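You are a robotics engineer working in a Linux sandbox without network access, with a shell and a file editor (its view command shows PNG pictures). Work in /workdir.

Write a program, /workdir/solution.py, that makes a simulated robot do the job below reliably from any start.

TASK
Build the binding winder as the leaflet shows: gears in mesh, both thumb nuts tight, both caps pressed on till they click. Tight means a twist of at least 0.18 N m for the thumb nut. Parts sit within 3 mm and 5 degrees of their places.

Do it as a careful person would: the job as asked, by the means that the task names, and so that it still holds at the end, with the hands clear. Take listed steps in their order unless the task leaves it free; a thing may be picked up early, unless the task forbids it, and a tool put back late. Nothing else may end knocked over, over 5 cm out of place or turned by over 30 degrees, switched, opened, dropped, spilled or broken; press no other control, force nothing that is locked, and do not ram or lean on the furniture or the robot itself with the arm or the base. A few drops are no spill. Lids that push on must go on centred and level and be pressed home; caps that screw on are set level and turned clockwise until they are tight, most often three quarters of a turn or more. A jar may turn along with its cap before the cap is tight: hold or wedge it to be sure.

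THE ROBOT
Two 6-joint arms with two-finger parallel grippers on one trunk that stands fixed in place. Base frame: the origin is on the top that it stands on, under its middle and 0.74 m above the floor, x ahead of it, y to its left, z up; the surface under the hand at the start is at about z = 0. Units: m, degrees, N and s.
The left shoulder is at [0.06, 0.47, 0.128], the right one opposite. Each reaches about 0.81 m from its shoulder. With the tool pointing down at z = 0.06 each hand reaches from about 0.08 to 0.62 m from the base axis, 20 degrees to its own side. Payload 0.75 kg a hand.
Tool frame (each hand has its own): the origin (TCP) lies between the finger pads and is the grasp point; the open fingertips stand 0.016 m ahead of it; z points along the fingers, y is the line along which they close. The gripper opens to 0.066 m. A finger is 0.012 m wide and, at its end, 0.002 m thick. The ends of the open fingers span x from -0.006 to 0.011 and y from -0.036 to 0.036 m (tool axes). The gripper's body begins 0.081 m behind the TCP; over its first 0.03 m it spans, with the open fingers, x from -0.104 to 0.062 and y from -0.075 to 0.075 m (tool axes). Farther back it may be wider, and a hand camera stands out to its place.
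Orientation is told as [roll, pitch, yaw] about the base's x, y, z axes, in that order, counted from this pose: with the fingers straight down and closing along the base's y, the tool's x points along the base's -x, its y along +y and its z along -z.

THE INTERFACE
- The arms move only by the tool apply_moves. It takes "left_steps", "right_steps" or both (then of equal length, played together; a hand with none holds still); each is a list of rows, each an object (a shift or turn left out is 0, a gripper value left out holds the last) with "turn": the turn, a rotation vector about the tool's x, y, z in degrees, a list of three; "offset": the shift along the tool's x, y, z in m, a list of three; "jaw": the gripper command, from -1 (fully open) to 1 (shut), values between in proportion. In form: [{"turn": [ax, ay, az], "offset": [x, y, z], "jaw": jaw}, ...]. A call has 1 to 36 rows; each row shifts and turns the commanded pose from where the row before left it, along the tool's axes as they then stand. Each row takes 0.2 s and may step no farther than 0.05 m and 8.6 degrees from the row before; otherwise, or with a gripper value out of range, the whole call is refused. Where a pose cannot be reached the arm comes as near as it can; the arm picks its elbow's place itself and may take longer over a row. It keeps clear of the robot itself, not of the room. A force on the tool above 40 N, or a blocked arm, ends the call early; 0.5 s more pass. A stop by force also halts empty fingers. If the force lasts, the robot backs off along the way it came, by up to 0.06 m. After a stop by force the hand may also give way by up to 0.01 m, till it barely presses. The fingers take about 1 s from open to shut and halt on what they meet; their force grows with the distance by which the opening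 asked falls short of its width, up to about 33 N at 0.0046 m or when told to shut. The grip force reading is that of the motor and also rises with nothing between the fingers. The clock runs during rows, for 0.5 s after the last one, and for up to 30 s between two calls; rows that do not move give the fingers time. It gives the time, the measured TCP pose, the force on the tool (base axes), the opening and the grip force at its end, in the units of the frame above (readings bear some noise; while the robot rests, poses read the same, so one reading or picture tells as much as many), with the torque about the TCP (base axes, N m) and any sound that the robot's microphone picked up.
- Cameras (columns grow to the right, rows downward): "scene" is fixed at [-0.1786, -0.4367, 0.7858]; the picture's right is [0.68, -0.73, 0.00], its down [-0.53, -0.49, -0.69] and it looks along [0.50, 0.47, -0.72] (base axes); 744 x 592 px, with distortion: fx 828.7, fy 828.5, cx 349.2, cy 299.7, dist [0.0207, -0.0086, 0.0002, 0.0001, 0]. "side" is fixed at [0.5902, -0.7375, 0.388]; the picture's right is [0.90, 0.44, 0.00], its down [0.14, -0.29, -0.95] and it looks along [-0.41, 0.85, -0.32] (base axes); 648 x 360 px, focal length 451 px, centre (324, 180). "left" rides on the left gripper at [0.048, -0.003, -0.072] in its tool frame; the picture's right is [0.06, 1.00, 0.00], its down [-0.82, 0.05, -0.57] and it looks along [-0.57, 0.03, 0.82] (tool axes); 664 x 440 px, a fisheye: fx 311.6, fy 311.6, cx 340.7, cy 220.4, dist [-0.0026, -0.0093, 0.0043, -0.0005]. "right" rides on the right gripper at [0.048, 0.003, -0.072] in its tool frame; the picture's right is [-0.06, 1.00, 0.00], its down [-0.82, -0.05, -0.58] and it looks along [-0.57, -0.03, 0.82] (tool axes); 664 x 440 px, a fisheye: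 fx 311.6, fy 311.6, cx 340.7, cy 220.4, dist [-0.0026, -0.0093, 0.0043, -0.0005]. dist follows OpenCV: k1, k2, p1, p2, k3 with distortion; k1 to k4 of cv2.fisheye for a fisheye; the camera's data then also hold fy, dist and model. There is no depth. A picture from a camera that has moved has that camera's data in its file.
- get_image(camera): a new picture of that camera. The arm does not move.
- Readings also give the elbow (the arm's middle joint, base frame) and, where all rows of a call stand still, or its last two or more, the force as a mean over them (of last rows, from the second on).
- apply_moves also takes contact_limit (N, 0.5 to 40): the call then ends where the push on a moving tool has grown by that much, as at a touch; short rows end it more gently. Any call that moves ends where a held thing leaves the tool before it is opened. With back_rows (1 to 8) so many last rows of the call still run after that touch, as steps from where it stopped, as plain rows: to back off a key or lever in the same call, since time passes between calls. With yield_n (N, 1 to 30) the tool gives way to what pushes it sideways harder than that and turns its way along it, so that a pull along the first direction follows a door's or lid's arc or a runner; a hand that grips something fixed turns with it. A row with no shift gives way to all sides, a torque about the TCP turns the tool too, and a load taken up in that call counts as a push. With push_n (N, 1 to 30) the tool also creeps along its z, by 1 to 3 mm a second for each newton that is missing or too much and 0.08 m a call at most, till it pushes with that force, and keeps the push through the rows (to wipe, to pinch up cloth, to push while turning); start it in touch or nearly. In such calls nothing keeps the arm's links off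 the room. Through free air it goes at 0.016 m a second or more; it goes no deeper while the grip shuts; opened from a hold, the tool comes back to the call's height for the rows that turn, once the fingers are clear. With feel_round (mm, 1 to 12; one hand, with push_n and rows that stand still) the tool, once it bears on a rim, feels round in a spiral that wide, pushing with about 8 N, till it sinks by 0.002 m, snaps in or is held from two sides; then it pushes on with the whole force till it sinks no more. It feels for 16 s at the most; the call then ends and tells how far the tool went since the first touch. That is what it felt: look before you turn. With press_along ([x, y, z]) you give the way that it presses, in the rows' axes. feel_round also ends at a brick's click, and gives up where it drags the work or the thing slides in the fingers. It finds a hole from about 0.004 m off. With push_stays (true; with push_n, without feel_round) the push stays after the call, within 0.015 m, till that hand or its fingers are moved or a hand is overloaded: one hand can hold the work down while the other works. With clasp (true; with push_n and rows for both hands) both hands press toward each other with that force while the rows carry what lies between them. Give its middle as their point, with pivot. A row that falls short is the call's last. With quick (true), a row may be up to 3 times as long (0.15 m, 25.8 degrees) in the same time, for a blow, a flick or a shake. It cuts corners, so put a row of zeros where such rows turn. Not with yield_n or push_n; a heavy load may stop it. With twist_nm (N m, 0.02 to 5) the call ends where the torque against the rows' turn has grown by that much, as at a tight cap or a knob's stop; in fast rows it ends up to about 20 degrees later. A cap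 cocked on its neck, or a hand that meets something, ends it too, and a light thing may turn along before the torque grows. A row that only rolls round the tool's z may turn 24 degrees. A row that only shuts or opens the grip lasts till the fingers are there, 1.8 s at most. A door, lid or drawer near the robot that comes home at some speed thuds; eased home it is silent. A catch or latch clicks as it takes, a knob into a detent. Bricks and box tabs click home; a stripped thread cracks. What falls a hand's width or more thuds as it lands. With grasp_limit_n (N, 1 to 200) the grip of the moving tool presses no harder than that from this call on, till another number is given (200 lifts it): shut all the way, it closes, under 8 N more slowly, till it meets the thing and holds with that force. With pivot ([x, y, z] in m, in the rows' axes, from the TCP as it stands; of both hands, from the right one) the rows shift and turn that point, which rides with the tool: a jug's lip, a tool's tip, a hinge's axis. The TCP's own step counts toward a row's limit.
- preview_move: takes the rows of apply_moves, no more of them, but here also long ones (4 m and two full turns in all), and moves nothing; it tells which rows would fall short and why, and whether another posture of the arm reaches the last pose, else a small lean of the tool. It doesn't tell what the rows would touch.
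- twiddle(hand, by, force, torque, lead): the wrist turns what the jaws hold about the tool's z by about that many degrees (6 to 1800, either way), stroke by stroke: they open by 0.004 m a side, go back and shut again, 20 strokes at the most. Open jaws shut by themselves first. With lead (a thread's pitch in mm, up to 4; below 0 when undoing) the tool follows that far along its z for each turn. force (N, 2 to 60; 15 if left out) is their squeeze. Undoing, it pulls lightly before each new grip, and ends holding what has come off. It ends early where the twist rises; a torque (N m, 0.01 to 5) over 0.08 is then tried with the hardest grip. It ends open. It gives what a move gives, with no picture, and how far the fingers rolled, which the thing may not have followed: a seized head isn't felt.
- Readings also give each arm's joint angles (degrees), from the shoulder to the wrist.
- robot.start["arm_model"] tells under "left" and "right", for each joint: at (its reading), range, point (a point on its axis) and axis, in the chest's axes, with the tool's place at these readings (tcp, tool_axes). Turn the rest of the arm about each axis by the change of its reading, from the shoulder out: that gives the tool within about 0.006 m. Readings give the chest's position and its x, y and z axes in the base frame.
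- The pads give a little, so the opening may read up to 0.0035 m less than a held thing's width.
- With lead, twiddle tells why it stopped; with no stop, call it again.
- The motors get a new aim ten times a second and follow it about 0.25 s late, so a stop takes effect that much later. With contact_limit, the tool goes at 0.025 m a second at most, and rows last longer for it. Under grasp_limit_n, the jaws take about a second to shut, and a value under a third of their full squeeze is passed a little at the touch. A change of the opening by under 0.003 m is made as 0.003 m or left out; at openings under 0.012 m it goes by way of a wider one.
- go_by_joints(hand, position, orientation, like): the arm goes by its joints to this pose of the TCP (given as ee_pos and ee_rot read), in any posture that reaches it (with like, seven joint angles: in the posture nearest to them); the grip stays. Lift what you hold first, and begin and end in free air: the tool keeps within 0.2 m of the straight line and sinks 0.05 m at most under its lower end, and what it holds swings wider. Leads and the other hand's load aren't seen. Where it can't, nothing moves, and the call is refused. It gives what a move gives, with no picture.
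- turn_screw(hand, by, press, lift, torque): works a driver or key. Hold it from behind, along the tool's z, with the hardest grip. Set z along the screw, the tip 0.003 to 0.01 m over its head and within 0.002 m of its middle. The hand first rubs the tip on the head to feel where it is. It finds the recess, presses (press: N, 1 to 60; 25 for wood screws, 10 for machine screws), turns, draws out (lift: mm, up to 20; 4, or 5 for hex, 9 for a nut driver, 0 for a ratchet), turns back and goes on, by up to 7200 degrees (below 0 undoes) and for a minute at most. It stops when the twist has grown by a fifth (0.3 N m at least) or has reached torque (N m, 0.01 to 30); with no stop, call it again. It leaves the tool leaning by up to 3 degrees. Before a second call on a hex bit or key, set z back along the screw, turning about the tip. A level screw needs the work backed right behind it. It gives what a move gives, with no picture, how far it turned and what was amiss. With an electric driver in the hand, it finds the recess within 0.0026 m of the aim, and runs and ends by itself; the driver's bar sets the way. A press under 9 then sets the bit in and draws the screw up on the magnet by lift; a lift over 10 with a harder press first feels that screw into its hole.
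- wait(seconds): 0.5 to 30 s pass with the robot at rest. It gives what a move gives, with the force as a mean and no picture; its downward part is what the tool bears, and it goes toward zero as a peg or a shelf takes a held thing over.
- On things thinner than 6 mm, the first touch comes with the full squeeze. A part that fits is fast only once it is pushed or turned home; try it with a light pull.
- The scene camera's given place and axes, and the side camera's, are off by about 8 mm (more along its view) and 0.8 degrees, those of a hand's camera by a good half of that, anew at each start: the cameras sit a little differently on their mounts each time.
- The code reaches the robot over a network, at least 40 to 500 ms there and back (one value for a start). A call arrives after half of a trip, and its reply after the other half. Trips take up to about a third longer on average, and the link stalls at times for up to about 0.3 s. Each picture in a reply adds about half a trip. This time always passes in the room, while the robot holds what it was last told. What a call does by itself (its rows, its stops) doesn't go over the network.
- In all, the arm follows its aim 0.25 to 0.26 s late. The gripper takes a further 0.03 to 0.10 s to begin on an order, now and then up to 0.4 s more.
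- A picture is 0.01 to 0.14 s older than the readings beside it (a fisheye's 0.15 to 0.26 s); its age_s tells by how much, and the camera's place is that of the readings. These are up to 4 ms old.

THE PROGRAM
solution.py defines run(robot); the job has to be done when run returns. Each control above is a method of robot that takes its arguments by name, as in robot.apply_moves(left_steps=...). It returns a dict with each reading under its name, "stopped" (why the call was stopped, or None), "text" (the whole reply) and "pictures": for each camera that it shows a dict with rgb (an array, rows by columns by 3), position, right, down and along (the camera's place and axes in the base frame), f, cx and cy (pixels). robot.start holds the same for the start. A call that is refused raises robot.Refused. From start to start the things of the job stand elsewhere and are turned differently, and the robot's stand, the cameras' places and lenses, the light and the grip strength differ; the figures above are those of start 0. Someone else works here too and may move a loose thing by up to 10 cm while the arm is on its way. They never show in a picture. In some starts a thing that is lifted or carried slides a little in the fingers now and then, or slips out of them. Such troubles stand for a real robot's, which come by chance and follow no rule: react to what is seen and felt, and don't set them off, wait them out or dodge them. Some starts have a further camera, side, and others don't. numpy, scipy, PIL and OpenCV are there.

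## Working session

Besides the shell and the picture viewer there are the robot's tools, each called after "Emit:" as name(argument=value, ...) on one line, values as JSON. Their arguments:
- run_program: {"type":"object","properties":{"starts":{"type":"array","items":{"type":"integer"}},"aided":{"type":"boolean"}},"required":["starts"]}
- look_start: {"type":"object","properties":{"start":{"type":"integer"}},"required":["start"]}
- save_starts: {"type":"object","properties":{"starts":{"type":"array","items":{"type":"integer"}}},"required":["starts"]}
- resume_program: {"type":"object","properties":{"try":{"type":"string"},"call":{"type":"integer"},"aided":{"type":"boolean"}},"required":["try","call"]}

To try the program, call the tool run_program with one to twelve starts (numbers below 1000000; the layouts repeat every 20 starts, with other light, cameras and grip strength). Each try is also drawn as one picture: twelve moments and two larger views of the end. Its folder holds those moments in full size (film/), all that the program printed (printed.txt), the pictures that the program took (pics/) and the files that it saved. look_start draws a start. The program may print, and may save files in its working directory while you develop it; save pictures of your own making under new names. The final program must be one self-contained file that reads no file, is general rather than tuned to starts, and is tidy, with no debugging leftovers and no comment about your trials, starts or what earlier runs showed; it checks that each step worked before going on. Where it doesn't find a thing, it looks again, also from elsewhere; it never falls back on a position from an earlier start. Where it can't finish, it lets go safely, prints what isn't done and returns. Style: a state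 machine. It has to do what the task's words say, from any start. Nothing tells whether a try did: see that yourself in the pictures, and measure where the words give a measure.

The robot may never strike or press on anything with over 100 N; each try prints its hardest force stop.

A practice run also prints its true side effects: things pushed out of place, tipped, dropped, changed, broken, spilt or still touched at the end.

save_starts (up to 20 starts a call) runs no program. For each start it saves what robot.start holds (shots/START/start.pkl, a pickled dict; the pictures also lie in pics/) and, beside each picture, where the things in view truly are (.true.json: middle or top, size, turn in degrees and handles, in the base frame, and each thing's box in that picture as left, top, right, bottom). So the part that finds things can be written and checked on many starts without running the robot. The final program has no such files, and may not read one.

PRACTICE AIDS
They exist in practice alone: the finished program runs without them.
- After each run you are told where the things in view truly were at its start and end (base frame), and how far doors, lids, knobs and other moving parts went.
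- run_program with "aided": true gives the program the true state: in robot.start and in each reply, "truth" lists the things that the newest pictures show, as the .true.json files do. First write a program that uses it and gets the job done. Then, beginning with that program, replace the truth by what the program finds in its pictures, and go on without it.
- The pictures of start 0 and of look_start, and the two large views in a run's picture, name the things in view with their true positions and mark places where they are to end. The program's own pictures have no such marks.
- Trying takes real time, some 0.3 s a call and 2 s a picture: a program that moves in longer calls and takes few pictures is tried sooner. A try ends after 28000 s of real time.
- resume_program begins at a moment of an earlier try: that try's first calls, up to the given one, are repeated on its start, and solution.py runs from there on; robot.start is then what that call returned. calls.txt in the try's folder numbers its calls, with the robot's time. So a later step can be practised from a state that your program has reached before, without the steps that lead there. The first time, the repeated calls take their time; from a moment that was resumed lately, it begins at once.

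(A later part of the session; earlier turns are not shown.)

View /workdir/o.png

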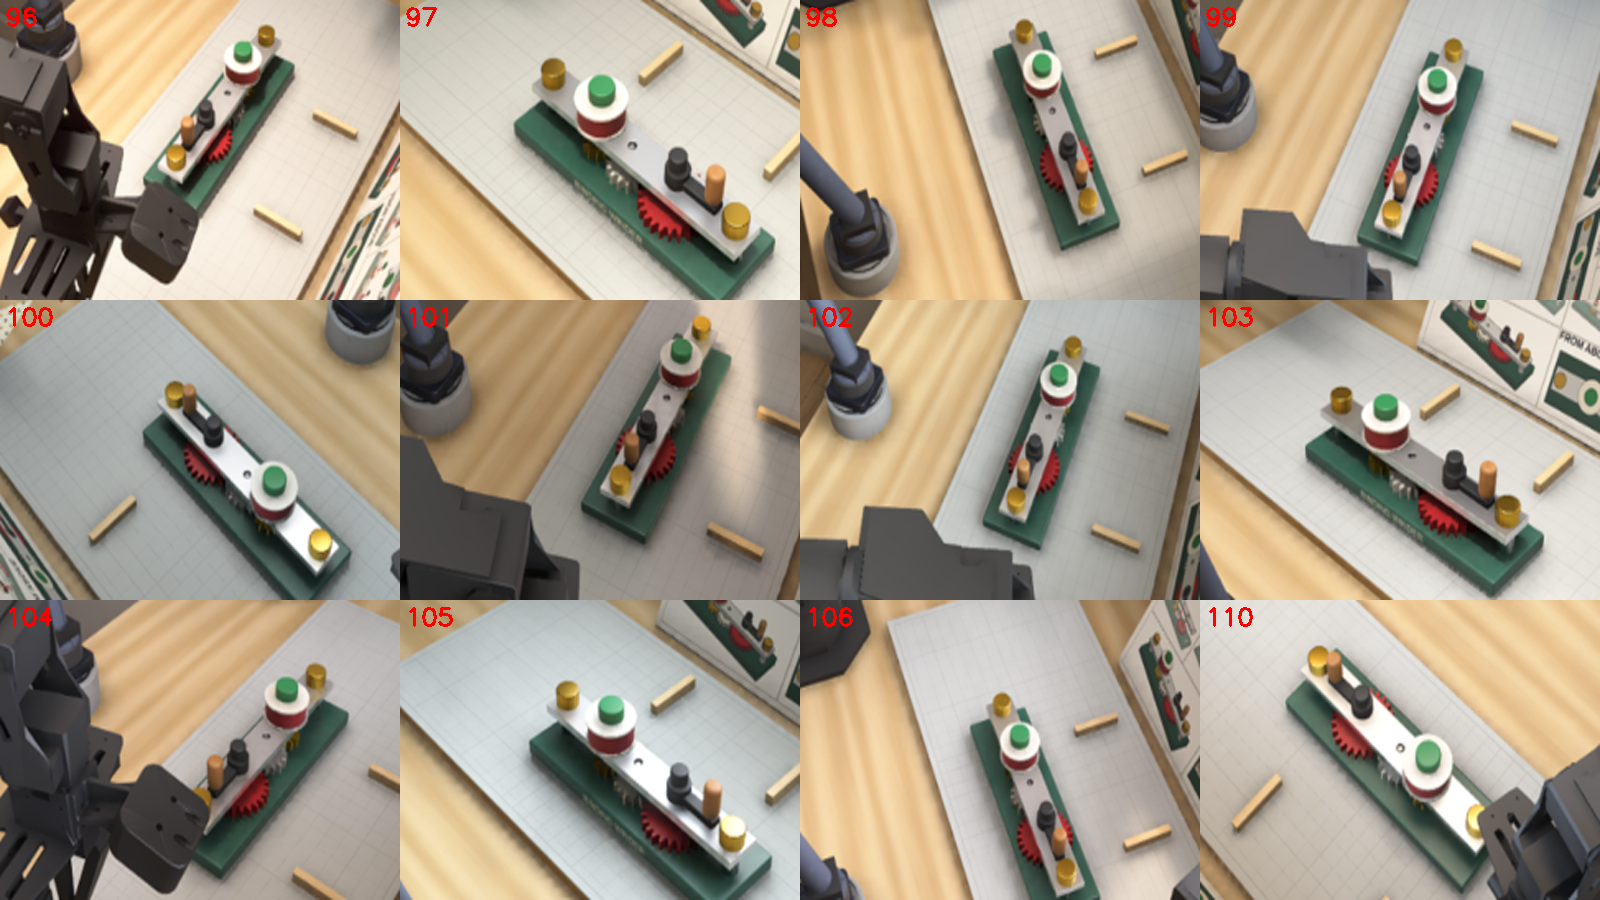

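View /workdir/o2.png

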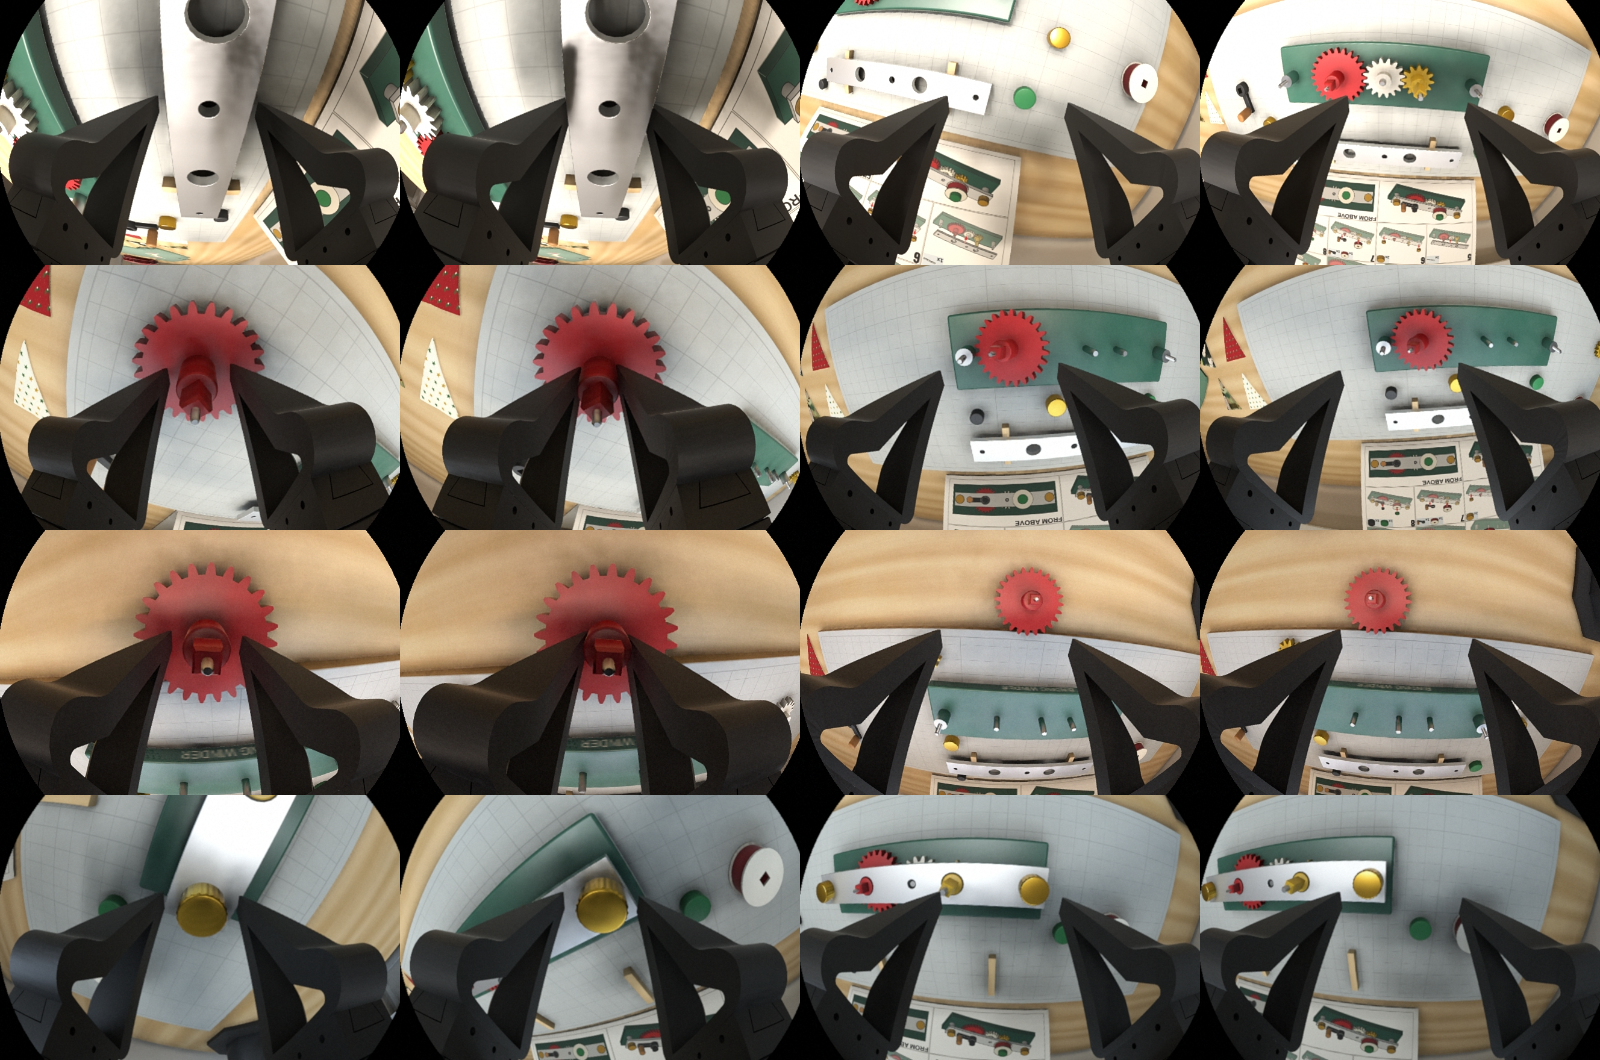

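```bash
cd /workdir && md5sum solution.py && python3 -m py_compile solution.py && wc -l solution.py && grep -nE "open\(|truth|pickle|imwrite|\.save\(" solution.py | head
```

```text
1a1080eb5e320349974b0a4067df07ff  solution.py
2387 solution.py
```

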